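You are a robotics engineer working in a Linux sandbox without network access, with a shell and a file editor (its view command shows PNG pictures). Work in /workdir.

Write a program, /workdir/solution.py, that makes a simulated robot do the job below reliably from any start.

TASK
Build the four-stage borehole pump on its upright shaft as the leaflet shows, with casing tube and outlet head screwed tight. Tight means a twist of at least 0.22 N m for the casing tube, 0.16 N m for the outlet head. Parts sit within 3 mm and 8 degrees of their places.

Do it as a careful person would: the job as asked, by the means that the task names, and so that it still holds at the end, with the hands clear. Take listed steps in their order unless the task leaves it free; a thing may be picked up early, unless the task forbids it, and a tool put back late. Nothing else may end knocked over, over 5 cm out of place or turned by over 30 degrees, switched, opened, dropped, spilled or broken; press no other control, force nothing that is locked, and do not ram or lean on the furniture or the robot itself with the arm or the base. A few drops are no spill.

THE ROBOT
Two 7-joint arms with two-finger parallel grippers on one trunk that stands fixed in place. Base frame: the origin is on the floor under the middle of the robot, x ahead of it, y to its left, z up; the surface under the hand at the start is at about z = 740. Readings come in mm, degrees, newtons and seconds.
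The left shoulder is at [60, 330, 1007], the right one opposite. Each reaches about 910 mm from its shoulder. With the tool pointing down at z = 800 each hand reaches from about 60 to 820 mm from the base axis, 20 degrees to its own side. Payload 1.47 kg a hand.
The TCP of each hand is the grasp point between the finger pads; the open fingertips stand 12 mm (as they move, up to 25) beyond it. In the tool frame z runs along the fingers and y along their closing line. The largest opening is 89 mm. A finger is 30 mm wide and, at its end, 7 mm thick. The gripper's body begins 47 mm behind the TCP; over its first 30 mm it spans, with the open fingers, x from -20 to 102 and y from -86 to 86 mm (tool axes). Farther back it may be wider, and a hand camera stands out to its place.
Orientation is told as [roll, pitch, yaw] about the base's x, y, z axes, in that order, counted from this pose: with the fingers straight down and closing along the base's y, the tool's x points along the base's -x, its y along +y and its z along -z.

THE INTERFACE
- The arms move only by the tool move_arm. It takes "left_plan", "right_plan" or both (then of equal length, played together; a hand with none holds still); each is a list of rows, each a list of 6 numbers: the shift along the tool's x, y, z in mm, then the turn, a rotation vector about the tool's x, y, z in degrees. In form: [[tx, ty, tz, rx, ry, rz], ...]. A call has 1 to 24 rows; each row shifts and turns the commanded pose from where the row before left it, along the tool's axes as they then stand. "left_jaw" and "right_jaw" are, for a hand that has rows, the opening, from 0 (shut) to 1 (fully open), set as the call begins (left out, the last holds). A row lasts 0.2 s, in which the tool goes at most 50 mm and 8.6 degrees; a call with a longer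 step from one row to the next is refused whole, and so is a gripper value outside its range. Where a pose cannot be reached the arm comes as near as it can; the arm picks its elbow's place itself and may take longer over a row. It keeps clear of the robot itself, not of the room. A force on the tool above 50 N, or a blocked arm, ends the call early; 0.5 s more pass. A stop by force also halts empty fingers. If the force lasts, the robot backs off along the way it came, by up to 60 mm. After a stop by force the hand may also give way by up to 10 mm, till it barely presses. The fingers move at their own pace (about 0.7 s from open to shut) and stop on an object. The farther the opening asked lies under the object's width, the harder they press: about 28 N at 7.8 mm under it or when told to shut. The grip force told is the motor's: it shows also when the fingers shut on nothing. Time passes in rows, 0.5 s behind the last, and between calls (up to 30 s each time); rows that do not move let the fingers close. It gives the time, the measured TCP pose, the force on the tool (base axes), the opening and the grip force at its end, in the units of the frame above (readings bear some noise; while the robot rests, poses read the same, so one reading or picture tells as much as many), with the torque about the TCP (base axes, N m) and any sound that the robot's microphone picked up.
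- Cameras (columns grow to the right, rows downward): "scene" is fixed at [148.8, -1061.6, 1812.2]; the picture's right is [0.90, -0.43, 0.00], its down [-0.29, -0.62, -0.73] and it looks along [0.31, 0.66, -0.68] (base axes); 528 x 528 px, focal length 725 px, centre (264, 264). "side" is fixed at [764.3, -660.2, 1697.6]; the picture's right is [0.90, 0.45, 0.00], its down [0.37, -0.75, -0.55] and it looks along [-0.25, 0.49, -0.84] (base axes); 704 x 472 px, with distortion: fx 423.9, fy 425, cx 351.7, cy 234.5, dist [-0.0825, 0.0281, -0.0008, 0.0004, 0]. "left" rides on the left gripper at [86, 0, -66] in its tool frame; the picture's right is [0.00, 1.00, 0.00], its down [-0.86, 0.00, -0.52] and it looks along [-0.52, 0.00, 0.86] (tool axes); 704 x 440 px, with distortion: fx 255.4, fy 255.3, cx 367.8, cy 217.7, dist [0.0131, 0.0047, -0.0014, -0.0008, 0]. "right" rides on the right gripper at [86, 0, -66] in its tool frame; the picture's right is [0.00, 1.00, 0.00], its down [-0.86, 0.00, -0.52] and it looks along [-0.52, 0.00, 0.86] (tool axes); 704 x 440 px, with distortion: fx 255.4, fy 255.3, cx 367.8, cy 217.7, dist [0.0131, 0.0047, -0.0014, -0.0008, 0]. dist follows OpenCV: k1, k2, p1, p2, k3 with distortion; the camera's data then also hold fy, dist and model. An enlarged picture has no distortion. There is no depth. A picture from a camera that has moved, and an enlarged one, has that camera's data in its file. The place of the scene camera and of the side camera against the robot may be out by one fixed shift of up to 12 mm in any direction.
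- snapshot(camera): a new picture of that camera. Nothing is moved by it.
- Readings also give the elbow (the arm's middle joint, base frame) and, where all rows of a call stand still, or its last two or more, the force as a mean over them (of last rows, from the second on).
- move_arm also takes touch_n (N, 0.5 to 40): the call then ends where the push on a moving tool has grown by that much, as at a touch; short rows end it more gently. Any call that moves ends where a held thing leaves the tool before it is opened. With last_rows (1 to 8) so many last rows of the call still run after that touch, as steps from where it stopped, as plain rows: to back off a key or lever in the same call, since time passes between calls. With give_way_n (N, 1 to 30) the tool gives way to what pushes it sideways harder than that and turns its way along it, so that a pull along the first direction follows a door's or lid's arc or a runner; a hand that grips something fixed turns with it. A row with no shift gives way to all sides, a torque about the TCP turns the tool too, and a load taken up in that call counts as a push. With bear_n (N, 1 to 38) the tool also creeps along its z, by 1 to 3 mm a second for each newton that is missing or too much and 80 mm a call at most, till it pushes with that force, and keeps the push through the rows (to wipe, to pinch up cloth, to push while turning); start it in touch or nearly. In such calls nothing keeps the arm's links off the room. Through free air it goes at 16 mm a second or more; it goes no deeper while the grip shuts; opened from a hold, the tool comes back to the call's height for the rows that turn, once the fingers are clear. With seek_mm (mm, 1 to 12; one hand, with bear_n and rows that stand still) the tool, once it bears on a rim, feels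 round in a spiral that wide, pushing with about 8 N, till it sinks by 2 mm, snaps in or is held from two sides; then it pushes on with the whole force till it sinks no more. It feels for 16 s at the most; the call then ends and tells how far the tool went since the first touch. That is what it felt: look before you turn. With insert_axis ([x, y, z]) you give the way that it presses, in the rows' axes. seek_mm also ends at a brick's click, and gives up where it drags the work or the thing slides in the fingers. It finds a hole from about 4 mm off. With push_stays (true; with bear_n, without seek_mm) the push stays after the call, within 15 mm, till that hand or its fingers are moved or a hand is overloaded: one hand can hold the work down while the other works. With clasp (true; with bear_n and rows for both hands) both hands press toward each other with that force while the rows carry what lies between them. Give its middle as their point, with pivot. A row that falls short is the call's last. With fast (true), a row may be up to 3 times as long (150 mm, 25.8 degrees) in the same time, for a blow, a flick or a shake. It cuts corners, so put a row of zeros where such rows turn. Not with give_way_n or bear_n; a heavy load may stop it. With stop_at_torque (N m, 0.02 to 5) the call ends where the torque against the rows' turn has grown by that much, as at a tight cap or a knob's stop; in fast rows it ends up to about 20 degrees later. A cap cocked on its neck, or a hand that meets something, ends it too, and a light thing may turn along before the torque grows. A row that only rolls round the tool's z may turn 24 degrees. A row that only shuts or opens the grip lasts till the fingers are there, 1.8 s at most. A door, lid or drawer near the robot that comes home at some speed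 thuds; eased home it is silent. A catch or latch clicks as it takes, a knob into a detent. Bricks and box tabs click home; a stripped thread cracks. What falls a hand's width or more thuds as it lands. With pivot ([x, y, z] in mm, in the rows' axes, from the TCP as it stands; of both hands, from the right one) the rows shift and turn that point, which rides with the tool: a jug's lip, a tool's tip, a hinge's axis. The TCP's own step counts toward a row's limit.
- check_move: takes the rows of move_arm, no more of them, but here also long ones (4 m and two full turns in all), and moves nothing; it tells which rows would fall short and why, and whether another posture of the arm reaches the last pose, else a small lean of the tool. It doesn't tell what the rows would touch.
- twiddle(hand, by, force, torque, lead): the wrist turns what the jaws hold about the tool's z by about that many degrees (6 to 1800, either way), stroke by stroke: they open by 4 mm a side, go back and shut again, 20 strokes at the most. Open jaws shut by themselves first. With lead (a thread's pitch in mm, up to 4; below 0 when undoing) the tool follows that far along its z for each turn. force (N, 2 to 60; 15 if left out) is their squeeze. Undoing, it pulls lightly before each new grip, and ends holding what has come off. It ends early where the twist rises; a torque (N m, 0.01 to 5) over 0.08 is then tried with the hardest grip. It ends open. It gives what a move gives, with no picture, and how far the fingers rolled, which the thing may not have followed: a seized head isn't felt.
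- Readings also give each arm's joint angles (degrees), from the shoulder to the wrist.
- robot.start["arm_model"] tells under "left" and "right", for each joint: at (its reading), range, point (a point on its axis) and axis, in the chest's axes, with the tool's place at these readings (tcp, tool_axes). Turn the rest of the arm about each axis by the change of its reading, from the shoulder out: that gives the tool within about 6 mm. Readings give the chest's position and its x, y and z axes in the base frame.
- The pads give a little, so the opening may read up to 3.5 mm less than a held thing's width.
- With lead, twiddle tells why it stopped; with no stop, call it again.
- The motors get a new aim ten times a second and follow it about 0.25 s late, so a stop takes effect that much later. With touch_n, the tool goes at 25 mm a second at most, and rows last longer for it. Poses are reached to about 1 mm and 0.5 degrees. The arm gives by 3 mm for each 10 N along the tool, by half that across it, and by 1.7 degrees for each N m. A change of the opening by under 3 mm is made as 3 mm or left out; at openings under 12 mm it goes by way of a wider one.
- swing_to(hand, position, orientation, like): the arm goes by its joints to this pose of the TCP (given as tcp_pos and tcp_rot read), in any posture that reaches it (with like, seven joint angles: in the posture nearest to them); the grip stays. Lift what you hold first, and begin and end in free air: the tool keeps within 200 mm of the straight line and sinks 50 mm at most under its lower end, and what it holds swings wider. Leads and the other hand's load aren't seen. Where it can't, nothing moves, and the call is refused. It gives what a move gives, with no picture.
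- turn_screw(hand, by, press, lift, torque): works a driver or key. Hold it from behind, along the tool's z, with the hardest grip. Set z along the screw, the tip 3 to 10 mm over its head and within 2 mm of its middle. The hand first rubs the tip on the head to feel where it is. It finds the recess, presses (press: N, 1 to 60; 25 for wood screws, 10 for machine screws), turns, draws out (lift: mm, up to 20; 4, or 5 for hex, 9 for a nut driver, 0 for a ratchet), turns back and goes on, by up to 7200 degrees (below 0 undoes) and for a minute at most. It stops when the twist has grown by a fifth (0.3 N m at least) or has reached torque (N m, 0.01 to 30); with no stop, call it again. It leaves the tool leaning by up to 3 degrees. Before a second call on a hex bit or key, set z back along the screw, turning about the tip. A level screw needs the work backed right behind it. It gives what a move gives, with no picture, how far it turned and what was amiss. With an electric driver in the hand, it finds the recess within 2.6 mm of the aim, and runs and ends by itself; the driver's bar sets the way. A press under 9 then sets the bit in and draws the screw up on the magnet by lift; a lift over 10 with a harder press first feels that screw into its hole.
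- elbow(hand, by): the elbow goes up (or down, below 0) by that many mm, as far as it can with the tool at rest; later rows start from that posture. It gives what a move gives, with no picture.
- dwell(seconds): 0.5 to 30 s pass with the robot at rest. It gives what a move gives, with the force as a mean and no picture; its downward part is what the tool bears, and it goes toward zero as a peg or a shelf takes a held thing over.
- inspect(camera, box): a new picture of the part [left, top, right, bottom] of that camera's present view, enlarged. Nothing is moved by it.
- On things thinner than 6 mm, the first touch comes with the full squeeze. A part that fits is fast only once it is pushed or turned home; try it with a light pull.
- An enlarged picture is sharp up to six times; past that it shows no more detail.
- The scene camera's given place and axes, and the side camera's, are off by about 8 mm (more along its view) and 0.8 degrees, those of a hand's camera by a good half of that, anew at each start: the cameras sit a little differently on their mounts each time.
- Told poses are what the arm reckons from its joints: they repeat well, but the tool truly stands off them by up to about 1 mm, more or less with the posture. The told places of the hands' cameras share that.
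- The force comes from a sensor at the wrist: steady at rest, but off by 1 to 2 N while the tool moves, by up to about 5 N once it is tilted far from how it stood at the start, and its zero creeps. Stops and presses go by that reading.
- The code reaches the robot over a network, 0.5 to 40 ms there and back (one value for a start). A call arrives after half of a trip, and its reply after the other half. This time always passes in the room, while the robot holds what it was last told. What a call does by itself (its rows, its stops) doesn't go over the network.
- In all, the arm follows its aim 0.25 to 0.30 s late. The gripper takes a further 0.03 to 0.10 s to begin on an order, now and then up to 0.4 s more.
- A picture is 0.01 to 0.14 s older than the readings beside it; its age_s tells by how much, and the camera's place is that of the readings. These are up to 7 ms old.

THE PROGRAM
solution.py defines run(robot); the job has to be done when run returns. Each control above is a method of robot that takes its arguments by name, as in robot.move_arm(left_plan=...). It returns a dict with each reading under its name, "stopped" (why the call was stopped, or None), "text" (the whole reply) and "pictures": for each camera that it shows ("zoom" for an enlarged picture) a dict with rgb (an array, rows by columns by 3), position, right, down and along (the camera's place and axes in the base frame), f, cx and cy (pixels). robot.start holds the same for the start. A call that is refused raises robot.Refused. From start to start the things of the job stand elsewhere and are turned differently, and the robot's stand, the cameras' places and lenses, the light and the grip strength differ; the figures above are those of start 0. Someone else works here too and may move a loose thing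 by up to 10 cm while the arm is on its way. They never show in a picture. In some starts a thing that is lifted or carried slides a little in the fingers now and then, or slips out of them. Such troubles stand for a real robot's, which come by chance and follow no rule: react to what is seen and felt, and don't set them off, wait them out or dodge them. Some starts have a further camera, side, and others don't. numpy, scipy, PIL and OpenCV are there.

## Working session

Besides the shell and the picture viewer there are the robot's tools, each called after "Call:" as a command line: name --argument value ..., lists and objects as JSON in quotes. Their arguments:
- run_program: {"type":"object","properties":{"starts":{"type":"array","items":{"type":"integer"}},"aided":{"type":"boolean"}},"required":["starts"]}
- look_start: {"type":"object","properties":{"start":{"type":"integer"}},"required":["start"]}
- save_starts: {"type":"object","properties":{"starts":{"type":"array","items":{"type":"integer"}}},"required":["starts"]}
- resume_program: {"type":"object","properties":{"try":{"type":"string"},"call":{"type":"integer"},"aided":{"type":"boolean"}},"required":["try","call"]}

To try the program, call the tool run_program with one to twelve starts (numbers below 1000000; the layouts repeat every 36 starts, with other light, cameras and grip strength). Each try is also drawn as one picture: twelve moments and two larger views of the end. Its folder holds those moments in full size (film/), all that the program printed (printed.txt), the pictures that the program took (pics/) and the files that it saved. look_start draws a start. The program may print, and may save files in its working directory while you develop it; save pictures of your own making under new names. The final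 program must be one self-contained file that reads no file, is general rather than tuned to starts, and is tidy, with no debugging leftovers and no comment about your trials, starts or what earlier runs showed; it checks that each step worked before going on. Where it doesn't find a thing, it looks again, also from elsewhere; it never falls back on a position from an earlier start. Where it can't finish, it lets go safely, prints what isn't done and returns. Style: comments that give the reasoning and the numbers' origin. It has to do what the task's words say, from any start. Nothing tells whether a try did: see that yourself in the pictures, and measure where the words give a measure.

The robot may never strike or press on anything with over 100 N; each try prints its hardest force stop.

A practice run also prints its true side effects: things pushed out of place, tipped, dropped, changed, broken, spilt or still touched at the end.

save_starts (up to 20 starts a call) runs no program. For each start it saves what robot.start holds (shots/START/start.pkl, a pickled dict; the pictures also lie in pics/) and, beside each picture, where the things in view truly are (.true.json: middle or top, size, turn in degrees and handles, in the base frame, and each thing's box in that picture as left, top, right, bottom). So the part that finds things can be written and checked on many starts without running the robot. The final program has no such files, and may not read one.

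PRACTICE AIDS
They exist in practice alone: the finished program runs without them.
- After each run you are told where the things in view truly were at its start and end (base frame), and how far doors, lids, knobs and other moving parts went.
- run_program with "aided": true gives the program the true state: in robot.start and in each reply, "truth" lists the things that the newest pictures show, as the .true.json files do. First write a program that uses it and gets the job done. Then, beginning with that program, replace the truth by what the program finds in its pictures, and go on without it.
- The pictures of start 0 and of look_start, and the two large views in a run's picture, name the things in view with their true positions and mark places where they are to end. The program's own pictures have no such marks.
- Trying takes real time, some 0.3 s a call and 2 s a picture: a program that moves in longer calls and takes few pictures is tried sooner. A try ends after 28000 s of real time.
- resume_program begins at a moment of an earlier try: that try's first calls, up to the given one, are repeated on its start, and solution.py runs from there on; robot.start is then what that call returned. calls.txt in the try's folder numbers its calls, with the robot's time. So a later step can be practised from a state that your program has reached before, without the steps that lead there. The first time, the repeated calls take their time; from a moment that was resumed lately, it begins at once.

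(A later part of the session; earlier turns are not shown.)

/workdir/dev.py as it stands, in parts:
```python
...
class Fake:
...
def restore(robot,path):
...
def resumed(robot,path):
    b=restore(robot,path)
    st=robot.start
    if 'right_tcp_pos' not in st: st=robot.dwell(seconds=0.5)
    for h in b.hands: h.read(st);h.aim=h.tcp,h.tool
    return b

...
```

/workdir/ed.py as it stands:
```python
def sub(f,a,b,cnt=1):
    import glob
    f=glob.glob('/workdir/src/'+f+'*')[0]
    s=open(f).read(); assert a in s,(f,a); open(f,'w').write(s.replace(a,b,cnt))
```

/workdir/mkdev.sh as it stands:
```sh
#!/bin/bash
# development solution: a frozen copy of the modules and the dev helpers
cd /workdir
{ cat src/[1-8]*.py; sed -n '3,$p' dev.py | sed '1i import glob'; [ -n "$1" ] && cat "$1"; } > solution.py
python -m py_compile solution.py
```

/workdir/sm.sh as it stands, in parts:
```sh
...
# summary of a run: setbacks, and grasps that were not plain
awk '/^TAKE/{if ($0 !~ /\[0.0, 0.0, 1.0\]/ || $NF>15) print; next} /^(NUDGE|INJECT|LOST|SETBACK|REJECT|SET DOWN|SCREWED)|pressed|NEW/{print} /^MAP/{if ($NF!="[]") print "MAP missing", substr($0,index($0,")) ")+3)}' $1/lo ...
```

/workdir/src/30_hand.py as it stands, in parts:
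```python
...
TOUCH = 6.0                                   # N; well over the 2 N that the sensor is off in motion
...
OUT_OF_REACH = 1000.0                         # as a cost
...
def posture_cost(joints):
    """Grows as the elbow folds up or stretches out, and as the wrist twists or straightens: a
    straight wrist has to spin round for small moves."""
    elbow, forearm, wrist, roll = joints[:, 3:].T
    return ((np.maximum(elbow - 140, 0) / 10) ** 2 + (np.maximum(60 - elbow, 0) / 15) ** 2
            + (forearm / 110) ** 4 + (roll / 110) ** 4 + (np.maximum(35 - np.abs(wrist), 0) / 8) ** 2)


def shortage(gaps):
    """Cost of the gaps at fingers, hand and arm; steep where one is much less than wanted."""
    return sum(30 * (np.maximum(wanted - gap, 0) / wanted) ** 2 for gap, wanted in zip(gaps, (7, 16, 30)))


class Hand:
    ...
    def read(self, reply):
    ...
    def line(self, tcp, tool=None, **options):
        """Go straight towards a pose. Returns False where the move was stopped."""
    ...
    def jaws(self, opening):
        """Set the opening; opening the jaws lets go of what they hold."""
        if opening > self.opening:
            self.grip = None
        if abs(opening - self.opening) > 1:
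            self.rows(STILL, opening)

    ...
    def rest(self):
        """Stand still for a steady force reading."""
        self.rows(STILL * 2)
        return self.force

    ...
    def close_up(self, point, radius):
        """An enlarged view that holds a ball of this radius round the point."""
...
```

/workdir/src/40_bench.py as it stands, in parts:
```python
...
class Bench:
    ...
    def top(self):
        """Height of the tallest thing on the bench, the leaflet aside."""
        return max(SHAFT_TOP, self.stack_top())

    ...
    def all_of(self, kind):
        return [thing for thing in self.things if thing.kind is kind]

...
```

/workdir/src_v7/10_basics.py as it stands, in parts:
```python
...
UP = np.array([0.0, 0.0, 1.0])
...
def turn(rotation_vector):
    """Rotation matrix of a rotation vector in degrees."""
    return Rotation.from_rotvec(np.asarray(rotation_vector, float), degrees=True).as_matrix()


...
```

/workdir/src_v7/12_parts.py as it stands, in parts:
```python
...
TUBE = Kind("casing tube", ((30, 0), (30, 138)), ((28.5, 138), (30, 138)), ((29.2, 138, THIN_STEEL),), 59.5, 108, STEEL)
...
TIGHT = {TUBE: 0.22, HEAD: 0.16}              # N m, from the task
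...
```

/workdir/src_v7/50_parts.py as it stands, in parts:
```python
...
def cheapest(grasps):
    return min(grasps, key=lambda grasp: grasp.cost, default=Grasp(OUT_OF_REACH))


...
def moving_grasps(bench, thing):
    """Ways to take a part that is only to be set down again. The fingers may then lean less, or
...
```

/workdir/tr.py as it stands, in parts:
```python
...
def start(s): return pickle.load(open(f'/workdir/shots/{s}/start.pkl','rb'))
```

```bash
cd /workdir; cat > e13.py <<'EOF'

def show(h,w):
    print(w,np.round(h.tcp,1),np.round(h.force,1),np.round(h.torque,2),h.opening,(h.stopped or '')[:140])
def run(robot):
    print(robot.start['text'])
    b=resumed(robot,'/workdir/runs/071_start94/ck_19fi*.pkl');bench=b.bench;robot=b.hands[0].robot
    hand=min(b.hands,key=lambda h:h.opening)
    hand.rest();show(hand,'stopped')
    hand.close_up(bench.axis+190*UP,40)
    for i in range(6):
        s=turn(8*UP)
        hand.line(bench.axis+s@(hand.aim[0]-bench.axis),s@hand.aim[1]);hand.rest();show(hand,'turn')
    hand.line(hand.aim[0]+50*UP,touch_n=12);hand.rest();show(hand,'lift')
EOF
./mkdev.sh e13.py
```

```text
(no output)
```

Call:
resume_program --try "069_start94" --call 505

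```text
start 94: the program ran to its end; ended at 977 s after 16 calls; force stops 0; side effects: bore casing is still touched; picture: runs/074_start94/film.png
truly, at the start (base frame, mm): strainer ring middle [473.0, 194.0, 753.0], turned 139.0 degrees; thrust spacer middle [480.0, -33.0, 746.0], turned 73.0 degrees; stage cup middle [567.0, 215.0, 748.0], turned 110.0 degrees; stage impeller middle [513.0, 89.0, 750.0], turned 165.0 degrees; stage diffuser middle [441.0, -144.0, 746.0], turned -90.0 degrees; stage cup middle [773.0, -71.0, 748.0], turned -22.0 degrees; stage impeller middle [710.0, 51.0, 750.0], turned -146.0 degrees; stage diffuser middle [440.0, -229.0, 746.0], turned 108.0 degrees; stage cup middle [621.0, 319.0, 748.0], turned 76.0 degrees; stage impeller middle [804.0, 9.0, 750.0], turned 79.0 degrees; stage diffuser middle [532.0, -129.0, 746.0], turned -90.0 degrees; stage cup middle [495.0, 302.0, 748.0], turned -110.0 degrees; stage impeller middle [507.0, -371.0, 750.0], turned 27.0 degrees; stage diffuser middle [641.0, -66.0, 746.0], turned 121.0 degrees; bearing sleeve middle [826.0, 217.0, 745.0], turned 114.0 degrees; bearing spider middle [578.0, 424.0, 749.0], turned 109.0 degrees
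truly, at the end (base frame, mm): strainer ring middle [616.0, 40.0, 775.0], turned 119.0 degrees; stage cup middle [615.0, 40.0, 827.0], turned 90.0 degrees; stage cup middle [615.0, 40.0, 805.0], turned -2.0 degrees; stage diffuser middle [615.0, 40.0, 838.0], turned 131.0 degrees; stage diffuser middle [615.0, 40.0, 816.0], turned 133.0 degrees; valve seat middle [615.0, 40.0, 907.0], turned -28.0 degrees; valve poppet middle [615.0, 40.0, 915.0], turned 14.0 degrees; casing tube middle [616.0, 40.0, 912.0], turned 56.0 degrees; outlet head middle [620.0, -139.0, 761.0], turned 49.0 degrees; leaflet middle [964.0, 80.0, 873.0], turned -91.0 degrees
t: 960.6
left_tcp_pos: [380.3, 450.0, 1100.8]
left_tcp_rot: [0.1, 14.9, -159.9]
left_contact_force: [1.3, -0.3, 0.4]
left_ft_torque: [0.03, 0.19, 0.02]
left_grip_width: 88.9
left_finger_force: 0.0
left_joint angles: [-20.2, -38.7, -0.4, 133.0, -0.1, 70.8, -0.4]
left_elbow: [-74.0, 280.8, 1269.1]
right_tcp_pos: [610.2, 41.1, 924.4]
right_tcp_rot: [0.3, 44.0, 165.2]
right_contact_force: [-1.2, 0.6, 0.4]
right_ft_torque: [-0.06, -0.08, 0.04]
right_grip_width: 59.8
right_finger_force: 25.7
right_joint angles: [54.3, 27.8, -14.4, 98.8, -50.3, 40.0, 93.7]
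right_elbow: [176.1, -190.0, 1242.9]
right joints allow a turn about the tool's z of: [150.0, -270.0]
chest position: [0.3, -0.0, 1007.0]
chest axes: [[1.0, 0.0, -0.0001], [0.0, 1.0, 0.0], [0.0001, 0.0, 1.0]]
stopped in row 1 (right hand): the force on the tool changed by as much as was asked; the commanded pose now lies on the row's line, as far along as the tool got
stopped [611.2  40.9 926.8] [-0.8 -0.9  0.7] [0.13 0.1  0.1 ] 59.8 
turn [610.7  40.9 926.8] [-1.1 -0.2 -2.4] [ 0.08 -0.11  0.09] 59.8 
turn [610.7  40.  926.7] [-1.1 -0.1 -2.4] [ 0.07 -0.11  0.07] 59.8 
turn [611.1  39.5 926.9] [-1.1 -0.2 -2.4] [ 0.07 -0.1   0.06] 59.8 
turn [611.4  39.3 926.4] [-1.1 -0.3 -2.4] [ 0.09 -0.1   0.07] 59.8 
turn [611.6  38.2 926.2] [-1.  -0.2 -2.6] [ 0.07 -0.15  0.04] 59.8 
turn [612.   38.1 926.4] [-1.  -0.3 -2.6] [ 0.06 -0.12  0.04] 59.8 
lift [612.1  37.6 975.5] [-1.1 -0.4 -2.5] [ 0.06 -0.14  0.03] 59.8
```

```bash
cd /workdir; python - <<'EOF'
from ed import sub
sub('55','''        # Slowly, so that nothing under it is dragged along.
        if not hand.line(hand.aim[0] + (bench.top() + 5 - height) * UP, touch_n=2 * TOUCH):
            hand.jaws(hand.opening + 10)
''','''        if kind in TIGHT:
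            # Having been let go, it may have caught the start of its thread; a little turn back frees it.
            back = turn(16 * UP)
            hand.line(bench.axis + back @ (hand.aim[0] - bench.axis) + 2 * UP, back @ hand.aim[1])
        # Slowly, so that nothing under it is dragged along.
        if not hand.line(hand.aim[0] + (bench.top() + 5 - height) * UP, touch_n=2 * TOUCH):
            hand.jaws(hand.opening + 10)
            bench.stack.append((kind, height))
            self.unwanted += 1
''')
sub('55','MOST_UNDONE = 8         #','MOST_UNDONE = 12        #')
sub('30','''        """The worst cost met on straight lines from that posture through the stops, and that of the
        last posture. Each stop is a pair of TCPs and tool axes, with a row for each way to be judged."""''',
'''        """Costs of the worst posture and the tightest gap on straight lines from that posture through the
        stops, and of the end. Each stop is a pair of TCPs and tool axes, with a row for each way to be judged."""''')
sub('30','''        worst = np.zeros(len(joints))
''','''        worst = np.zeros((2, len(joints)))
''')
sub('30','''                cost = posture_cost(joints) + shortage(gaps) + OUT_OF_REACH * ~reached
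                worst = np.maximum(worst, cost)
''','''                costs = posture_cost(joints) + OUT_OF_REACH * ~reached, shortage(gaps)
                worst = np.maximum(worst, costs)
''')
sub('30','        return worst + cost\n','        return np.sum(worst + costs, 0)\n')
EOF
./mkdev.sh; OMP_NUM_THREADS=1 python - <<'EOF'
exec(open("/workdir/dev.py").read())
for n,d in ((34,'067_start34'),(23,'064_start23')):
    b=restore(Fake(n),f'runs/{d}/ck_18fi_*.pkl');B=b.bench
    g=cheapest(moving_grasps(B,B.all_of(TUBE)[0]));print(g.cost,g.slant)
EOF
```

```text
18.919865803100105 [-0.34  0.12  1.  ]
9.843983515843426 [-0.21  0.14  1.  ]
```

Call:
run_program --starts '[130,109,112,115,116,118,119,121,122,124,126,127]'

```text
start 130: the program ran to its end; ended at 1228 s after 552 calls; force stops 0; side effects: none; picture: runs/075_start130/film.png
truly, at the start (base frame, mm): strainer ring middle [473.0, 194.0, 753.0], turned 139.0 degrees; thrust spacer middle [480.0, -33.0, 746.0], turned 73.0 degrees; stage cup middle [567.0, 215.0, 748.0], turned 110.0 degrees; stage impeller middle [513.0, 89.0, 750.0], turned 165.0 degrees; stage diffuser middle [441.0, -144.0, 746.0], turned -90.0 degrees; stage cup middle [773.0, -71.0, 748.0], turned -22.0 degrees; stage impeller middle [710.0, 51.0, 750.0], turned -146.0 degrees; stage diffuser middle [440.0, -229.0, 746.0], turned 108.0 degrees; stage cup middle [621.0, 319.0, 748.0], turned 76.0 degrees; stage impeller middle [804.0, 9.0, 750.0], turned 79.0 degrees; stage diffuser middle [532.0, -129.0, 746.0], turned -90.0 degrees; stage cup middle [495.0, 302.0, 748.0], turned -110.0 degrees; stage impeller middle [507.0, -371.0, 750.0], turned 27.0 degrees; stage diffuser middle [641.0, -66.0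, 746.0], turned 121.0 degrees; bearing sleeve middle [826.0, 218.0, 745.0], turned 114.0 degrees; bearing spider middle [578.0, 424.0, 749.0], turned 109.0 degrees
truly, at the end (base frame, mm): strainer ring middle [615.0, 41.0, 775.0], turned 118.0 degrees; thrust spacer middle [615.0, 41.0, 794.0], turned 73.0 degrees; stage cup middle [614.0, 40.0, 849.0], turned 101.0 degrees; stage impeller middle [615.0, 40.0, 855.0], turned 150.0 degrees; stage diffuser middle [614.0, 40.0, 882.0], turned -49.0 degrees; stage cup middle [615.0, 40.0, 827.0], turned -1.0 degrees; stage impeller middle [615.0, 40.0, 833.0], turned -148.0 degrees; stage diffuser middle [615.0, 40.0, 838.0], turned 130.0 degrees; stage cup middle [614.0, 40.0, 871.0], turned 47.0 degrees; stage impeller middle [615.0, 40.0, 811.0], turned 31.0 degrees; stage diffuser middle [614.0, 40.0, 860.0], turned -79.0 degrees; stage cup middle [615.0, 40.0, 805.0], turned -119.0 degrees; stage impeller middle [615.0, 40.0, 877.0], turned 30.0 degrees; stage diffuser middle [615.0, 40.0, 816.0], turned 132.0 degrees; bearing sleeve middle [614.0, 40.0, 893.0], turned 88.0 degrees; bearing spider middle [614.0, 40.0, 894.0], turned 71.0 degrees
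fit the poppet: it is not where it was
The head finds no thread, so the tube is upside down
The pump is built; casing tube and outlet head are tight.

start 109: the program ran to its end; ended at 1071 s after 553 calls; force stops 0; side effects: none; picture: runs/075_start109/film.png
truly, at the start (base frame, mm): strainer ring middle [769.0, 168.0, 753.0], turned -165.0 degrees; thrust spacer middle [424.0, -100.0, 746.0], turned -156.0 degrees; stage cup middle [539.0, -60.0, 748.0], turned 16.0 degrees; stage impeller middle [455.0, -253.0, 750.0], turned -165.0 degrees; stage diffuser middle [690.0, -26.0, 746.0], turned -6.0 degrees; stage cup middle [663.0, 89.0, 748.0], turned -6.0 degrees; stage impeller middle [316.0, -144.0, 750.0], turned 72.0 degrees; stage diffuser middle [777.0, -315.0, 746.0], turned -16.0 degrees; stage cup middle [629.0, 243.0, 748.0], turned -131.0 degrees; stage impeller middle [660.0, -134.0, 750.0], turned -172.0 degrees; stage diffuser middle [770.0, -86.0, 746.0], turned -105.0 degrees; stage cup middle [518.0, 227.0, 748.0], turned -135.0 degrees; stage impeller middle [543.0, -186.0, 750.0], turned -14.0 degrees; stage diffuser middle [658.0, -242.0, 746.0], turned 127.0 degrees; bearing sleeve middle [407.0, 207.0, 745.0], turned 161.0 degrees; bearing spider middle [501.0, 132.0, 749.0], turned -23.0 degrees
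truly, at the end (base frame, mm): strainer ring middle [565.0, 41.0, 775.0], turned 164.0 degrees; thrust spacer middle [565.0, 40.0, 794.0], turned -135.0 degrees; stage cup middle [565.0, 40.0, 849.0], turned 18.0 degrees; stage impeller middle [565.0, 40.0, 833.0], turned -90.0 degrees; stage diffuser middle [565.0, 40.0, 838.0], turned 7.0 degrees; stage cup middle [565.0, 40.0, 871.0], turned 24.0 degrees; stage impeller middle [565.0, 40.0, 877.0], turned 90.0 degrees; stage diffuser middle [565.0, 40.0, 860.0], turned 15.0 degrees; stage cup middle [565.0, 40.0, 827.0], turned -151.0 degrees; stage impeller middle [565.0, 40.0, 811.0], turned -150.0 degrees; stage diffuser middle [565.0, 41.0, 816.0], turned -95.0 degrees; stage cup middle [565.0, 40.0, 805.0], turned -155.0 degrees; stage impeller middle [565.0, 40.0, 855.0], turned -30.0 degrees; stage diffuser middle [565.0, 40.0, 882.0], turned 115.0 degrees; bearing sleeve middle [565.0, 40.0, 893.0], turned 122.0 degrees; bearing spider middle [565.0, 40.0, 894.0], turned -24.0 degrees
fit the stage diffuser: it slipped out of the fingers
fit the stage diffuser: it slipped out of the fingers
The pump is built; casing tube and outlet head are tight.

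start 112: the program ran to its end; ended at 883 s after 474 calls; force stops 0; side effects: none; picture: runs/075_start112/film.png
truly, at the start (base frame, mm): strainer ring middle [513.0, 155.0, 753.0], turned 32.0 degrees; thrust spacer middle [636.0, -97.0, 746.0], turned 56.0 degrees; stage cup middle [409.0, 73.0, 748.0], turned -12.0 degrees; stage impeller middle [487.0, -106.0, 750.0], turned -179.0 degrees; stage diffuser middle [481.0, -294.0, 746.0], turned -69.0 degrees; stage cup middle [538.0, 370.0, 748.0], turned 49.0 degrees; stage impeller middle [541.0, -199.0, 750.0], turned -51.0 degrees; stage diffuser middle [771.0, -333.0, 746.0], turned -8.0 degrees; stage cup middle [495.0, 259.0, 748.0], turned -126.0 degrees; stage impeller middle [448.0, -401.0, 750.0], turned -130.0 degrees; stage diffuser middle [742.0, -81.0, 746.0], turned 141.0 degrees; stage cup middle [706.0, 364.0, 748.0], turned 0.0 degrees; stage impeller middle [387.0, -205.0, 750.0], turned 172.0 degrees; stage diffuser middle [764.0, 65.0, 746.0], turned -19.0 degrees; bearing sleeve middle [614.0, 134.0, 745.0], turned 121.0 degrees; bearing spider middle [734.0, 163.0, 749.0], turned 28.0 degrees
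truly, at the end (base frame, mm): strainer ring middle [565.0, -10.0, 775.0], turned 13.0 degrees; thrust spacer middle [566.0, -10.0, 794.0], turned 56.0 degrees; stage cup middle [565.0, -10.0, 849.0], turned -22.0 degrees; stage impeller middle [565.0, -10.0, 855.0], turned -151.0 degrees; stage diffuser middle [565.0, -10.0, 860.0], turned -48.0 degrees; stage cup middle [565.0, -10.0, 871.0], turned 27.0 degrees; stage impeller middle [565.0, -10.0, 811.0], turned -30.0 degrees; stage diffuser middle [565.0, -10.0, 882.0], turned 24.0 degrees; stage cup middle [565.0, -10.0, 805.0], turned -158.0 degrees; stage impeller middle [565.0, -10.0, 877.0], turned -91.0 degrees; stage diffuser middle [565.0, -10.0, 816.0], turned 121.0 degrees; stage cup middle [565.0, -10.0, 827.0], turned -39.0 degrees; stage impeller middle [565.0, -10.0, 833.0], turned -149.0 degrees; stage diffuser middle [565.0, -10.0, 838.0], turned -39.0 degrees; bearing sleeve middle [565.0, -10.0, 893.0], turned 119.0 degrees; bearing spider middle [565.0, -10.0, 894.0], turned 18.0 degrees
fit the stage impeller: it slipped out of the fingers
The pump is built; casing tube and outlet head are tight.

start 115: the program ran to its end; ended at 1301 s after 515 calls; force stops 0; side effects: none; picture: runs/075_start115/film.png
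truly, at the start (base frame, mm): strainer ring middle [747.0, 45.0, 753.0], turned 17.0 degrees; thrust spacer middle [496.0, 146.0, 746.0], turned 154.0 degrees; stage cup middle [583.0, 192.0, 748.0], turned -61.0 degrees; stage impeller middle [766.0, -381.0, 750.0], turned -140.0 degrees; stage diffuser middle [340.0, -277.0, 746.0], turned 53.0 degrees; stage cup middle [356.0, 101.0, 748.0], turned -4.0 degrees; stage impeller middle [400.0, -20.0, 750.0], turned 97.0 degrees; stage diffuser middle [599.0, -444.0, 746.0], turned 25.0 degrees; stage cup middle [706.0, 288.0, 748.0], turned 23.0 degrees; stage impeller middle [497.0, -172.0, 750.0], turned 81.0 degrees; stage diffuser middle [648.0, 77.0, 746.0], turned 87.0 degrees; stage cup middle [480.0, 315.0, 748.0], turned -61.0 degrees; stage impeller middle [387.0, -148.0, 750.0], turned 63.0 degrees; stage diffuser middle [661.0, -57.0, 746.0], turned 26.0 degrees; bearing sleeve middle [459.0, -25.0, 745.0], turned 155.0 degrees; bearing spider middle [688.0, 164.0, 749.0], turned 115.0 degrees
truly, at the end (base frame, mm): strainer ring middle [565.0, -10.0, 775.0], turned 37.0 degrees; thrust spacer middle [566.0, -10.0, 794.0], turned 144.0 degrees; stage cup middle [565.0, -10.0, 827.0], turned -79.0 degrees; stage impeller middle [565.0, -10.0, 811.0], turned -91.0 degrees; stage diffuser middle [565.0, -10.0, 816.0], turned 84.0 degrees; stage cup middle [565.0, -10.0, 871.0], turned -13.0 degrees; stage impeller middle [565.0, -10.0, 877.0], turned 150.0 degrees; stage diffuser middle [565.0, -10.0, 860.0], turned 53.0 degrees; stage cup middle [565.0, -11.0, 849.0], turned -10.0 degrees; stage impeller middle [565.0, -10.0, 833.0], turned 91.0 degrees; stage diffuser middle [565.0, -10.0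, 838.0], turned 82.0 degrees; stage cup middle [565.0, -10.0, 805.0], turned -100.0 degrees; stage impeller middle [565.0, -10.0, 855.0], turned 98.0 degrees; stage diffuser middle [565.0, -10.0, 882.0], turned 145.0 degrees; bearing sleeve middle [565.0, -11.0, 893.0], turned -165.0 degrees; bearing spider middle [565.0, -10.0, 894.0], turned -95.0 degrees
The head finds no thread, so the tube is upside down
The pump is built; casing tube and outlet head are tight.

start 116: the program ran to its end; ended at 807 s after 420 calls; force stops 0; side effects: none; picture: runs/075_start116/film.png
truly, at the start (base frame, mm): strainer ring middle [592.0, 240.0, 753.0], turned 65.0 degrees; thrust spacer middle [794.0, 196.0, 746.0], turned 171.0 degrees; stage cup middle [446.0, 186.0, 748.0], turned -66.0 degrees; stage impeller middle [770.0, -57.0, 750.0], turned -68.0 degrees; stage diffuser middle [503.0, -225.0, 746.0], turned 25.0 degrees; stage cup middle [701.0, 181.0, 748.0], turned 96.0 degrees; stage impeller middle [478.0, -77.0, 750.0], turned -179.0 degrees; stage diffuser middle [596.0, -273.0, 746.0], turned -110.0 degrees; stage cup middle [730.0, 84.0, 748.0], turned -9.0 degrees; stage impeller middle [661.0, -374.0, 750.0], turned -176.0 degrees; stage diffuser middle [714.0, -218.0, 746.0], turned -121.0 degrees; stage cup middle [673.0, -19.0, 748.0], turned 92.0 degrees; stage impeller middle [766.0, -419.0, 750.0], turned -131.0 degrees; stage diffuser middle [487.0, -361.0, 746.0], turned 52.0 degrees; bearing sleeve middle [788.0, 113.0, 745.0], turned 19.0 degrees; bearing spider middle [403.0, 86.0, 749.0], turned 108.0 degrees
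truly, at the end (base frame, mm): strainer ring middle [565.0, -9.0, 775.0], turned 35.0 degrees; thrust spacer middle [565.0, -10.0, 794.0], turned 171.0 degrees; stage cup middle [565.0, -10.0, 871.0], turned -75.0 degrees; stage impeller middle [565.0, -10.0, 811.0], turned -30.0 degrees; stage diffuser middle [565.0, -10.0, 838.0], turned 46.0 degrees; stage cup middle [565.0, -10.0, 827.0], turned 66.0 degrees; stage impeller middle [565.0, -10.0, 877.0], turned -150.0 degrees; stage diffuser middle [565.0, -10.0, 816.0], turned -70.0 degrees; stage cup middle [565.0, -10.0, 805.0], turned 0.0 degrees; stage impeller middle [565.0, -10.0, 855.0], turned -150.0 degrees; stage diffuser middle [565.0, -10.0, 860.0], turned -91.0 degrees; stage cup middle [565.0, -10.0, 849.0], turned 92.0 degrees; stage impeller middle [565.0, -10.0, 833.0], turned -90.0 degrees; stage diffuser middle [565.0, -10.0, 881.0], turned 53.0 degrees; bearing sleeve middle [565.0, -10.0, 893.0], turned -2.0 degrees; bearing spider middle [565.0, -10.0, 894.0], turned 99.0 degrees
The pump is built; casing tube and outlet head are tight.

start 118: the program ran to its end; ended at 807 s after 417 calls; force stops 0; side effects: none; picture: runs/075_start118/film.png
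truly, at the start (base frame, mm): strainer ring middle [741.0, -93.0, 753.0], turned -62.0 degrees; thrust spacer middle [440.0, 90.0, 746.0], turned -70.0 degrees; stage cup middle [572.0, 121.0, 748.0], turned -170.0 degrees; stage impeller middle [442.0, -278.0, 750.0], turned 177.0 degrees; stage diffuser middle [765.0, -247.0, 746.0], turned -145.0 degrees; stage cup middle [620.0, 229.0, 748.0], turned -21.0 degrees; stage impeller middle [569.0, -243.0, 750.0], turned 36.0 degrees; stage diffuser middle [660.0, -289.0, 746.0], turned -44.0 degrees; stage cup middle [712.0, 232.0, 748.0], turned -88.0 degrees; stage impeller middle [414.0, -27.0, 750.0], turned -147.0 degrees; stage diffuser middle [374.0, -185.0, 746.0], turned 52.0 degrees; stage cup middle [674.0, 12.0, 748.0], turned -58.0 degrees; stage impeller middle [458.0, -207.0, 750.0], turned 30.0 degrees; stage diffuser middle [670.0, -199.0, 746.0], turned 19.0 degrees; bearing sleeve middle [546.0, 283.0, 745.0], turned -104.0 degrees; bearing spider middle [467.0, 264.0, 749.0], turned -103.0 degrees
truly, at the end (base frame, mm): strainer ring middle [566.0, -10.0, 775.0], turned -82.0 degrees; thrust spacer middle [565.0, -10.0, 794.0], turned -90.0 degrees; stage cup middle [565.0, -10.0, 849.0], turned -169.0 degrees; stage impeller middle [565.0, -10.0, 833.0], turned -150.0 degrees; stage diffuser middle [565.0, -10.0, 838.0], turned -129.0 degrees; stage cup middle [565.0, -10.0, 805.0], turned -52.0 degrees; stage impeller middle [565.0, -10.0, 811.0], turned 90.0 degrees; stage diffuser middle [565.0, -10.0, 881.0], turned -4.0 degrees; stage cup middle [565.0, -10.0, 871.0], turned -129.0 degrees; stage impeller middle [565.0, -10.0, 877.0], turned -91.0 degrees; stage diffuser middle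 [565.0, -10.0, 860.0], turned 62.0 degrees; stage cup middle [566.0, -10.0, 827.0], turned -58.0 degrees; stage impeller middle [565.0, -10.0, 855.0], turned 30.0 degrees; stage diffuser middle [566.0, -10.0, 816.0], turned 51.0 degrees; bearing sleeve middle [565.0, -10.0, 893.0], turned -123.0 degrees; bearing spider middle [565.0, -10.0, 894.0], turned -123.0 degrees
The pump is built; casing tube and outlet head are tight.

start 119: the program ran to its end; ended at 1327 s after 685 calls; force stops 0; side effects: none; picture: runs/075_start119/film.png
truly, at the start (base frame, mm): strainer ring middle [465.0, 137.0, 753.0], turned -129.0 degrees; thrust spacer middle [590.0, 188.0, 746.0], turned 79.0 degrees; stage cup middle [499.0, 43.0, 748.0], turned 88.0 degrees; stage impeller middle [621.0, -187.0, 750.0], turned 53.0 degrees; stage diffuser middle [556.0, -106.0, 746.0], turned -84.0 degrees; stage cup middle [789.0, 357.0, 748.0], turned 111.0 degrees; stage impeller middle [674.0, -83.0, 750.0], turned 7.0 degrees; stage diffuser middle [487.0, -228.0, 746.0], turned -164.0 degrees; stage cup middle [499.0, 366.0, 748.0], turned 102.0 degrees; stage impeller middle [862.0, -216.0, 750.0], turned -164.0 degrees; stage diffuser middle [780.0, 98.0, 746.0], turned -12.0 degrees; stage cup middle [765.0, -57.0, 748.0], turned -46.0 degrees; stage impeller middle [724.0, -309.0, 750.0], turned -94.0 degrees; stage diffuser middle [763.0, -189.0, 746.0], turned -35.0 degrees; bearing sleeve middle [531.0, -35.0, 745.0], turned -135.0 degrees; bearing spider middle [781.0, 220.0, 749.0], turned -149.0 degrees
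truly, at the end (base frame, mm): strainer ring middle [615.0, 41.0, 775.0], turned -139.0 degrees; thrust spacer middle [615.0, 40.0, 794.0], turned 59.0 degrees; stage cup middle [615.0, 40.0, 849.0], turned 88.0 degrees; stage impeller middle [615.0, 40.0, 811.0], turned 90.0 degrees; stage diffuser middle [616.0, 40.0, 882.0], turned -83.0 degrees; stage cup middle [615.0, 40.0, 827.0], turned 69.0 degrees; stage impeller middle [615.0, 40.0, 833.0], turned 29.0 degrees; stage diffuser middle [615.0, 40.0, 860.0], turned -164.0 degrees; stage cup middle [616.0, 40.0, 871.0], turned 55.0 degrees; stage impeller middle [615.0, 40.0, 855.0], turned 90.0 degrees; stage diffuser middle [615.0, 40.0, 816.0], turned -22.0 degrees; stage cup middle [615.0, 40.0, 805.0], turned -27.0 degrees; stage impeller middle [615.0, 40.0, 877.0], turned -30.0 degrees; stage diffuser middle [615.0, 40.0, 838.0], turned -15.0 degrees; bearing sleeve middle [615.0, 40.0, 893.0], turned 167.0 degrees; bearing spider middle [616.0, 40.0, 894.0], turned -160.0 degrees
fit the stage cup: it slipped out of the fingers
fit the stage cup: it slipped out of the fingers
fit the casing tube: it slipped out of the fingers
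fit the casing tube: it slipped out of the fingers
fit the casing tube: it slipped out of the fingers
The pump is built; casing tube and outlet head are tight.

start 121: the program ran to its end; ended at 823 s after 429 calls; force stops 0; side effects: none; picture: runs/075_start121/film.png
truly, at the start (base frame, mm): strainer ring middle [748.0, -56.0, 753.0], turned -5.0 degrees; thrust spacer middle [680.0, -47.0, 746.0], turned -158.0 degrees; stage cup middle [420.0, 31.0, 748.0], turned -55.0 degrees; stage impeller middle [703.0, 209.0, 750.0], turned 68.0 degrees; stage diffuser middle [665.0, -197.0, 746.0], turned -85.0 degrees; stage cup middle [572.0, -124.0, 748.0], turned -155.0 degrees; stage impeller middle [762.0, -133.0, 750.0], turned -4.0 degrees; stage diffuser middle [422.0, -152.0, 746.0], turned 51.0 degrees; stage cup middle [508.0, 331.0, 748.0], turned -82.0 degrees; stage impeller middle [592.0, -242.0, 750.0], turned -7.0 degrees; stage diffuser middle [775.0, -206.0, 746.0], turned -63.0 degrees; stage cup middle [602.0, 292.0, 748.0], turned 84.0 degrees; stage impeller middle [680.0, -297.0, 750.0], turned 107.0 degrees; stage diffuser middle [811.0, -308.0, 746.0], turned 129.0 degrees; bearing sleeve middle [639.0, -27.0, 745.0], turned 40.0 degrees; bearing spider middle [498.0, 248.0, 749.0], turned 159.0 degrees
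truly, at the end (base frame, mm): strainer ring middle [565.0, -11.0, 775.0], turned -24.0 degrees; thrust spacer middle [565.0, -11.0, 794.0], turned -168.0 degrees; stage cup middle [565.0, -10.0, 849.0], turned -54.0 degrees; stage impeller middle [565.0, -10.0, 855.0], turned 30.0 degrees; stage diffuser middle [566.0, -10.0, 860.0], turned -64.0 degrees; stage cup middle [566.0, -10.0, 827.0], turned -155.0 degrees; stage impeller middle [565.0, -10.0, 833.0], turned -30.0 degrees; stage diffuser middle [565.0, -10.0, 882.0], turned 51.0 degrees; stage cup middle [565.0, -10.0, 805.0], turned -82.0 degrees; stage impeller middle [565.0, -10.0, 811.0], turned 30.0 degrees; stage diffuser middle [566.0, -10.0, 838.0], turned -54.0 degrees; stage cup middle [566.0, -10.0, 871.0], turned 44.0 degrees; stage impeller middle [565.0, -10.0, 877.0], turned 150.0 degrees; stage diffuser middle [566.0, -10.0, 816.0], turned 139.0 degrees; bearing sleeve middle [566.0, -10.0, 893.0], turned 44.0 degrees; bearing spider middle [565.0, -10.0, 894.0], turned 131.0 degrees
The pump is built; casing tube and outlet head are tight.

start 122: the program ran to its end; ended at 948 s after 520 calls; force stops 0; side effects: none; picture: runs/075_start122/film.png
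truly, at the start (base frame, mm): strainer ring middle [588.0, 410.0, 753.0], turned -34.0 degrees; thrust spacer middle [672.0, -74.0, 746.0], turned -134.0 degrees; stage cup middle [325.0, 183.0, 748.0], turned 163.0 degrees; stage impeller middle [745.0, 61.0, 750.0], turned -109.0 degrees; stage diffuser middle [478.0, -61.0, 746.0], turned 122.0 degrees; stage cup middle [618.0, 118.0, 748.0], turned -65.0 degrees; stage impeller middle [445.0, -294.0, 750.0], turned 96.0 degrees; stage diffuser middle [683.0, -393.0, 746.0], turned 147.0 degrees; stage cup middle [691.0, 257.0, 748.0], turned -38.0 degrees; stage impeller middle [528.0, -341.0, 750.0], turned -175.0 degrees; stage diffuser middle [444.0, -169.0, 746.0], turned 53.0 degrees; stage cup middle [581.0, 239.0, 748.0], turned 146.0 degrees; stage impeller middle [563.0, -222.0, 750.0], turned -2.0 degrees; stage diffuser middle [730.0, -225.0, 746.0], turned -129.0 degrees; bearing sleeve middle [496.0, 68.0, 745.0], turned 161.0 degrees; bearing spider middle [700.0, -137.0, 749.0], turned -173.0 degrees
truly, at the end (base frame, mm): strainer ring middle [565.0, -10.0, 775.0], turned -74.0 degrees; thrust spacer middle [565.0, -10.0, 794.0], turned -134.0 degrees; stage cup middle [565.0, -10.0, 871.0], turned 132.0 degrees; stage impeller middle [565.0, -10.0, 811.0], turned -89.0 degrees; stage diffuser middle [565.0, -10.0, 881.0], turned 121.0 degrees; stage cup middle [566.0, -10.0, 827.0], turned -64.0 degrees; stage impeller middle [565.0, -10.0, 833.0], turned 90.0 degrees; stage diffuser middle [565.0, -10.0, 860.0], turned -160.0 degrees; stage cup middle [565.0, -10.0, 849.0], turned -58.0 degrees; stage impeller middle [565.0, -10.0, 877.0], turned 149.0 degrees; stage diffuser middle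 [566.0, -10.0, 838.0], turned 72.0 degrees; stage cup middle [565.0, -10.0, 805.0], turned 127.0 degrees; stage impeller middle [565.0, -10.0, 855.0], turned 30.0 degrees; stage diffuser middle [566.0, -10.0, 816.0], turned -100.0 degrees; bearing sleeve middle [565.0, -10.0, 893.0], turned 156.0 degrees; bearing spider middle [565.0, -10.0, 894.0], turned -174.0 degrees
fit the stage impeller: it is not where it was
fit the casing tube: it slipped out of the fingers
The pump is built; casing tube and outlet head are tight.

start 124: the program ran to its end; ended at 874 s after 459 calls; force stops 0; side effects: none; picture: runs/075_start124/film.png
truly, at the start (base frame, mm): strainer ring middle [736.0, 146.0, 753.0], turned -93.0 degrees; thrust spacer middle [417.0, -246.0, 746.0], turned 75.0 degrees; stage cup middle [625.0, 130.0, 748.0], turned -59.0 degrees; stage impeller middle [545.0, -143.0, 750.0], turned 130.0 degrees; stage diffuser middle [494.0, -373.0, 746.0], turned 14.0 degrees; stage cup middle [755.0, 257.0, 748.0], turned 139.0 degrees; stage impeller middle [766.0, -90.0, 750.0], turned -80.0 degrees; stage diffuser middle [586.0, -442.0, 746.0], turned -175.0 degrees; stage cup middle [555.0, 270.0, 748.0], turned 59.0 degrees; stage impeller middle [747.0, -481.0, 750.0], turned -56.0 degrees; stage diffuser middle [677.0, -131.0, 746.0], turned -51.0 degrees; stage cup middle [385.0, -3.0, 748.0], turned -104.0 degrees; stage impeller middle [782.0, -337.0, 750.0], turned 131.0 degrees; stage diffuser middle [730.0, -2.0, 746.0], turned 100.0 degrees; bearing sleeve middle [420.0, -65.0, 745.0], turned 137.0 degrees; bearing spider middle [447.0, -148.0, 749.0], turned -31.0 degrees
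truly, at the end (base frame, mm): strainer ring middle [566.0, -60.0, 775.0], turned -123.0 degrees; thrust spacer middle [566.0, -60.0, 794.0], turned 95.0 degrees; stage cup middle [566.0, -60.0, 827.0], turned -79.0 degrees; stage impeller middle [565.0, -60.0, 855.0], turned 150.0 degrees; stage diffuser middle [565.0, -60.0, 882.0], turned 14.0 degrees; stage cup middle [566.0, -60.0, 849.0], turned 99.0 degrees; stage impeller middle [565.0, -60.0, 877.0], turned -30.0 degrees; stage diffuser middle [565.0, -60.0, 860.0], turned -155.0 degrees; stage cup middle [565.0, -60.0, 805.0], turned 18.0 degrees; stage impeller middle [565.0, -60.0, 833.0], turned 30.0 degrees; stage diffuser middle [566.0, -60.0, 838.0], turned -50.0 degrees; stage cup middle [565.0, -60.0, 871.0], turned -85.0 degrees; stage impeller middle [565.0, -60.0, 811.0], turned -150.0 degrees; stage diffuser middle [566.0, -61.0, 816.0], turned 79.0 degrees; bearing sleeve middle [565.0, -60.0, 893.0], turned 141.0 degrees; bearing spider middle [565.0, -60.0, 894.0], turned -32.0 degrees
fit the stage impeller: it is not where it was
The pump is built; casing tube and outlet head are tight.

start 126: the program ran to its end; ended at 886 s after 472 calls; force stops 0; side effects: none; picture: runs/075_start126/film.png
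truly, at the start (base frame, mm): strainer ring middle [666.0, -69.0, 753.0], turned 12.0 degrees; thrust spacer middle [597.0, -287.0, 746.0], turned 35.0 degrees; stage cup middle [711.0, -168.0, 748.0], turned -75.0 degrees; stage impeller middle [377.0, -182.0, 750.0], turned 21.0 degrees; stage diffuser middle [318.0, -360.0, 746.0], turned 58.0 degrees; stage cup middle [558.0, -16.0, 748.0], turned 29.0 degrees; stage impeller middle [421.0, -391.0, 750.0], turned 14.0 degrees; stage diffuser middle [515.0, -403.0, 746.0], turned -17.0 degrees; stage cup middle [758.0, 37.0, 748.0], turned 30.0 degrees; stage impeller middle [471.0, -267.0, 750.0], turned -140.0 degrees; stage diffuser middle [619.0, -214.0, 746.0], turned -114.0 degrees; stage cup middle [611.0, 215.0, 748.0], turned -126.0 degrees; stage impeller middle [764.0, -251.0, 750.0], turned 11.0 degrees; stage diffuser middle [805.0, -371.0, 746.0], turned -162.0 degrees; bearing sleeve middle [545.0, -257.0, 745.0], turned 18.0 degrees; bearing spider middle [655.0, 108.0, 749.0], turned -14.0 degrees
truly, at the end (base frame, mm): strainer ring middle [565.0, -109.0, 775.0], turned 3.0 degrees; thrust spacer middle [565.0, -110.0, 794.0], turned 64.0 degrees; stage cup middle [565.0, -110.0, 849.0], turned -96.0 degrees; stage impeller middle [565.0, -110.0, 855.0], turned 30.0 degrees; stage diffuser middle [565.0, -110.0, 882.0], turned 149.0 degrees; stage cup middle [565.0, -110.0, 871.0], turned 28.0 degrees; stage impeller middle [565.0, -110.0, 877.0], turned 28.0 degrees; stage diffuser middle [565.0, -110.0, 860.0], turned -18.0 degrees; stage cup middle [565.0, -111.0, 827.0], turned 19.0 degrees; stage impeller middle [565.0, -110.0, 811.0], turned -150.0 degrees; stage diffuser middle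 [565.0, -110.0, 838.0], turned -105.0 degrees; stage cup middle [565.0, -111.0, 805.0], turned -157.0 degrees; stage impeller middle [565.0, -110.0, 833.0], turned 30.0 degrees; stage diffuser middle [565.0, -110.0, 816.0], turned -133.0 degrees; bearing sleeve middle [565.0, -111.0, 893.0], turned 20.0 degrees; bearing spider middle [565.0, -110.0, 894.0], turned -34.0 degrees
The pump is built; casing tube and outlet head are tight.

start 127: the program ran to its end; ended at 1685 s after 702 calls; force stops 0; side effects: none; picture: runs/075_start127/film.png
truly, at the start (base frame, mm): strainer ring middle [728.0, -12.0, 753.0], turned -94.0 degrees; thrust spacer middle [509.0, -194.0, 746.0], turned -81.0 degrees; stage cup middle [501.0, 121.0, 748.0], turned 95.0 degrees; stage impeller middle [417.0, -329.0, 750.0], turned -157.0 degrees; stage diffuser middle [402.0, -147.0, 746.0], turned -108.0 degrees; stage cup middle [613.0, 54.0, 748.0], turned -163.0 degrees; stage impeller middle [632.0, -242.0, 750.0], turned -13.0 degrees; stage diffuser middle [754.0, -262.0, 746.0], turned -174.0 degrees; stage cup middle [589.0, 142.0, 748.0], turned -82.0 degrees; stage impeller middle [648.0, -166.0, 750.0], turned -40.0 degrees; stage diffuser middle [370.0, -58.0, 746.0], turned -27.0 degrees; stage cup middle [732.0, 262.0, 748.0], turned 174.0 degrees; stage impeller middle [536.0, -282.0, 750.0], turned 23.0 degrees; stage diffuser middle [765.0, -162.0, 746.0], turned 44.0 degrees; bearing sleeve middle [396.0, -227.0, 745.0], turned -158.0 degrees; bearing spider middle [744.0, 103.0, 749.0], turned 48.0 degrees
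truly, at the end (base frame, mm): strainer ring middle [565.0, -111.0, 775.0], turned -114.0 degrees; thrust spacer middle [566.0, -110.0, 794.0], turned -92.0 degrees; stage cup middle [565.0, -110.0, 871.0], turned 89.0 degrees; stage impeller middle [565.0, -110.0, 833.0], turned -147.0 degrees; stage diffuser middle [565.0, -110.0, 860.0], turned -87.0 degrees; stage cup middle [565.0, -110.0, 849.0], turned -160.0 degrees; stage impeller middle [565.0, -110.0, 855.0], turned 32.0 degrees; stage diffuser middle [565.0, -110.0, 838.0], turned -161.0 degrees; stage cup middle [565.0, -110.0, 805.0], turned -112.0 degrees; stage impeller middle [565.0, -110.0, 877.0], turned -29.0 degrees; stage diffuser middle [565.0, -110.0, 882.0], turned -1.0 degrees; stage cup middle [565.0, -110.0, 827.0], turned 137.0 degrees; stage impeller middle [565.0, -110.0, 811.0], turned 30.0 degrees; stage diffuser middle [565.0, -110.0, 816.0], turned 68.0 degrees; bearing sleeve middle [565.0, -110.0, 893.0], turned -125.0 degrees; bearing spider middle [565.0, -110.0, 894.0], turned 22.0 degrees
fit the outlet head: it slipped out of the fingers
The head finds no thread, so the tube is upside down
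fit the casing tube: it slipped out of the fingers
The head finds no thread, so the tube is upside down
The pump is built; casing tube and outlet head are tight.
```

```bash
cd /workdir; for d in runs/075_*; do echo "== $d"; grep -h "^calibrated" $d/log.txt | sed -E 's/.*\] ([0-9.inf]+) \[.*/\1/' | tr '\n' ' '; grep -h "SCREWED" $d/log.txt | cut -c9-60 | sed 's/the twist.*/T/; s/it has come.*/off/' | tr '\n' ';'; echo; grep -h "^PUT" $d/log.txt | awk '{if ($NF>1.4 || $NF<-1.4) printf "%s; ",$0}'; grep -h "  placed" $d/log.txt | awk '{if ($NF<0.55) printf "%s; ",$0}'; echo; awk '/^TAKE/{t=$0} /^SET DOWN|carry/{s=$0} /^LOST/{print "   ",substr(t,1,150)," | ",substr(s,1,30)," | ",$0}' $d/log.txt; grep -h "slant" $d/log.txt | grep -v "slant \[-\?0.0, -\?0.0" | cut -c1-150; done
```

```text
== runs/075_start109
0.21 0.41 casing tube 1067.0 T;outlet head 1029.0 T;
PUT poppet 164.0 3.61; 
    TAKE stage diffuser [689.99, -24.7, 740.0] [0.0, 0.0, 1.0] left heading -90.0 lean 44.0 70 0.7 slant [0.0, 0.0, 1.0]  |    carry 0.0 2.22  |  LOST left [564.4, 46.3, 939.4] 27.3
    TAKE stage diffuser [657.52, -241.5, 740.0] [0.0, 0.0, 1.0] right heading -52.5 lean 44.0 70 1.43 slant [0.0, 0.0, 1.0]  |    carry 18.29 1.59  |  LOST right [653.8, -236.7, 947.9] 0.0
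== runs/075_start112
0.19 0.27 casing tube 1020.0 T;outlet head 1021.0 T;
PUT stage cup 57.2 2.59;   placed [-0.19, -0.7, 0.0] 0.45; 
    TAKE stage impeller [386.33, -204.88, 740.0] [0.0, 0.0, 1.0] left heading 240.0 lean 44.0 32.5 1.23 slant [0.0, 0.0, 1.0]  |    carry -40.0 1.72  |  LOST left [391.0, -197.6, 954.5] 0.0
== runs/075_start115
0.16 0.18 casing tube 1020.0 T;casing tube 2160.0 None;casing tube 1072.0 T;outlet head 1072.0 T;
PUT outlet head 178.6 -3.88;   placed [-0.74, 0.37, 0.0] 0.51; 
== runs/075_start116
0.23 0.17 casing tube 1019.0 T;outlet head 1020.0 T;
  placed [0.67, 0.11, 0.0] 0.5; 
== runs/075_start118
0.17 0.19 casing tube 1019.0 T;outlet head 1019.0 T;
  placed [-0.37, -0.07, 0.0] 0.52; 
== runs/075_start119
0.24 0.29 casing tube 1018.0 T;outlet head 1019.0 T;
PUT valve seat 160.3 1.59;   placed [-0.67, 0.78, 0.0] 0.45; 
    TAKE stage cup [497.81, 363.59, 740.0] [0.0, 0.0, 1.0] right heading 97.5 lean 44.0 70 0.84 slant [0.0, 0.0, 1.0]  |    carry 20.0 1.21  |  LOST right [499.0, 359.1, 949.1] 0.0
    TAKE stage cup [498.73, 357.27, 740.0] [0.0, 0.0, 1.0] right heading 97.5 lean 44.0 70 0.68 slant [0.0, 0.0, 1.0]  |    carry 0.0 1.62  |  LOST right [500.5, 353.0, 913.8] 0.0
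    TAKE casing tube [560.87, -180.05, 740.0] [0.0, 0.0, 1.0] left heading 262.5 lean 44.0 75.5 0.51 slant [0.0, 0.0, 1.0]  |  SET DOWN casing tube 6.12 [560  |  LOST left [560.2, -176.3, 1074.0] 0.0
    TAKE casing tube [669.69, -209.52, 740.0] [-0.96, 0.27, 0.0] right heading 164.58 lean -12.0 76 10.75 slant [0.0, 0.0, 1.0]  |  SET DOWN casing tube 7.48 [660  |  LOST right [653.0, -205.1, 854.0] 0.0
    TAKE casing tube [639.82, -199.33, 740.0] [0.0, 0.0, 1.0] right heading 60.0 lean 44.0 75.5 1.12 slant [0.0, 0.0, 1.0]  |  SET DOWN casing tube 3.87 [640  |  LOST right [637.6, -204.3, 1021.0] 0.0
TAKE casing tube [661.99, -205.22, 740.0] [0.96, -0.29, 0.0] right heading -16.57 lean 29.02 76 10.92 slant [0.07, 0.24, 1.0]
TAKE casing tube [601.9, -280.75, 740.0] [0.45, 0.89, 0.0] right heading 63.05 lean 29.02 76 11.39 slant [0.22, -0.11, 1.0]
== runs/075_start121
0.27 0.34 casing tube 1073.0 T;outlet head 1021.0 T;
  placed [0.67, -0.74, 0.0] 0.51; 
== runs/075_start122
0.26 0.2 casing tube 1020.0 T;outlet head 1020.0 T;
PUT stage diffuser 113.8 1.6; PUT bearing spider 144.5 2.2;   placed [-0.07, -0.63, 0.0] 0.49; 
    TAKE casing tube [560.55, 221.2, 740.0] [0.0, 0.0, 1.0] right heading 0.0 lean 44.0 75.5 0.37 slant [0.0, 0.0, 1.0]  |  SET DOWN casing tube 8.98 [560  |  LOST right [554.4, 221.3, 1078.0] 28.6
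== runs/075_start124
0.28 0.17 casing tube 1073.0 T;outlet head 1063.0 T;
  placed [0.3, 0.0, 0.0] 0.51; 
== runs/075_start126
0.62 0.26 0.47 casing tube 1072.0 T;outlet head 1062.0 T;
PUT casing tube 51.6 2.39;   placed [-1.33, 0.15, 0.0] 0.46; 
== runs/075_start127
0.16 0.31 casing tube 1019.0 T;casing tube 1420.0 off;casing tube 1020.0 T;casing tube 1240.0 off;casing tube 1073.0 T;outlet head 1063.0 T;
PUT stage diffuser 69.8 1.84; PUT outlet head 178.6 -3.91; PUT outlet head 178.6 -3.8;   placed [-0.81, -0.81, 0.0] 0.43; 
    TAKE outlet head [669.17, -427.64, 740.0] [0.0, 0.0, 1.0] right heading 52.5 lean 44.0 58 1.28 slant [0.0, 0.0, 1.0]  |    carry -90.0 0.89  |  LOST right [663.9, -433.4, 908.4] 0.0
    TAKE casing tube [640.22, 260.6, 740.0] [0.0, 0.0, 1.0] left heading 45.0 lean 44.0 75.5 1.18 slant [0.0, 0.0, 1.0]  |  SET DOWN casing tube 6.48 [640  |  LOST left [635.7, 254.0, 1014.3] 0.0
TAKE casing tube [733.09, 256.68, 740.0] [1.0, 0.04, 0.0] left heading 182.28 lean -11.64 76 26.69 slant [0.01, -0.25, 1.0]
== runs/075_start130
0.25 0.33 casing tube 1019.0 T;casing tube 1250.0 off;casing tube 1019.0 T;outlet head 1019.0 T;
PUT outlet head 178.6 -3.71;   placed [1.52, -0.11, 0.0] 0.43; 
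```

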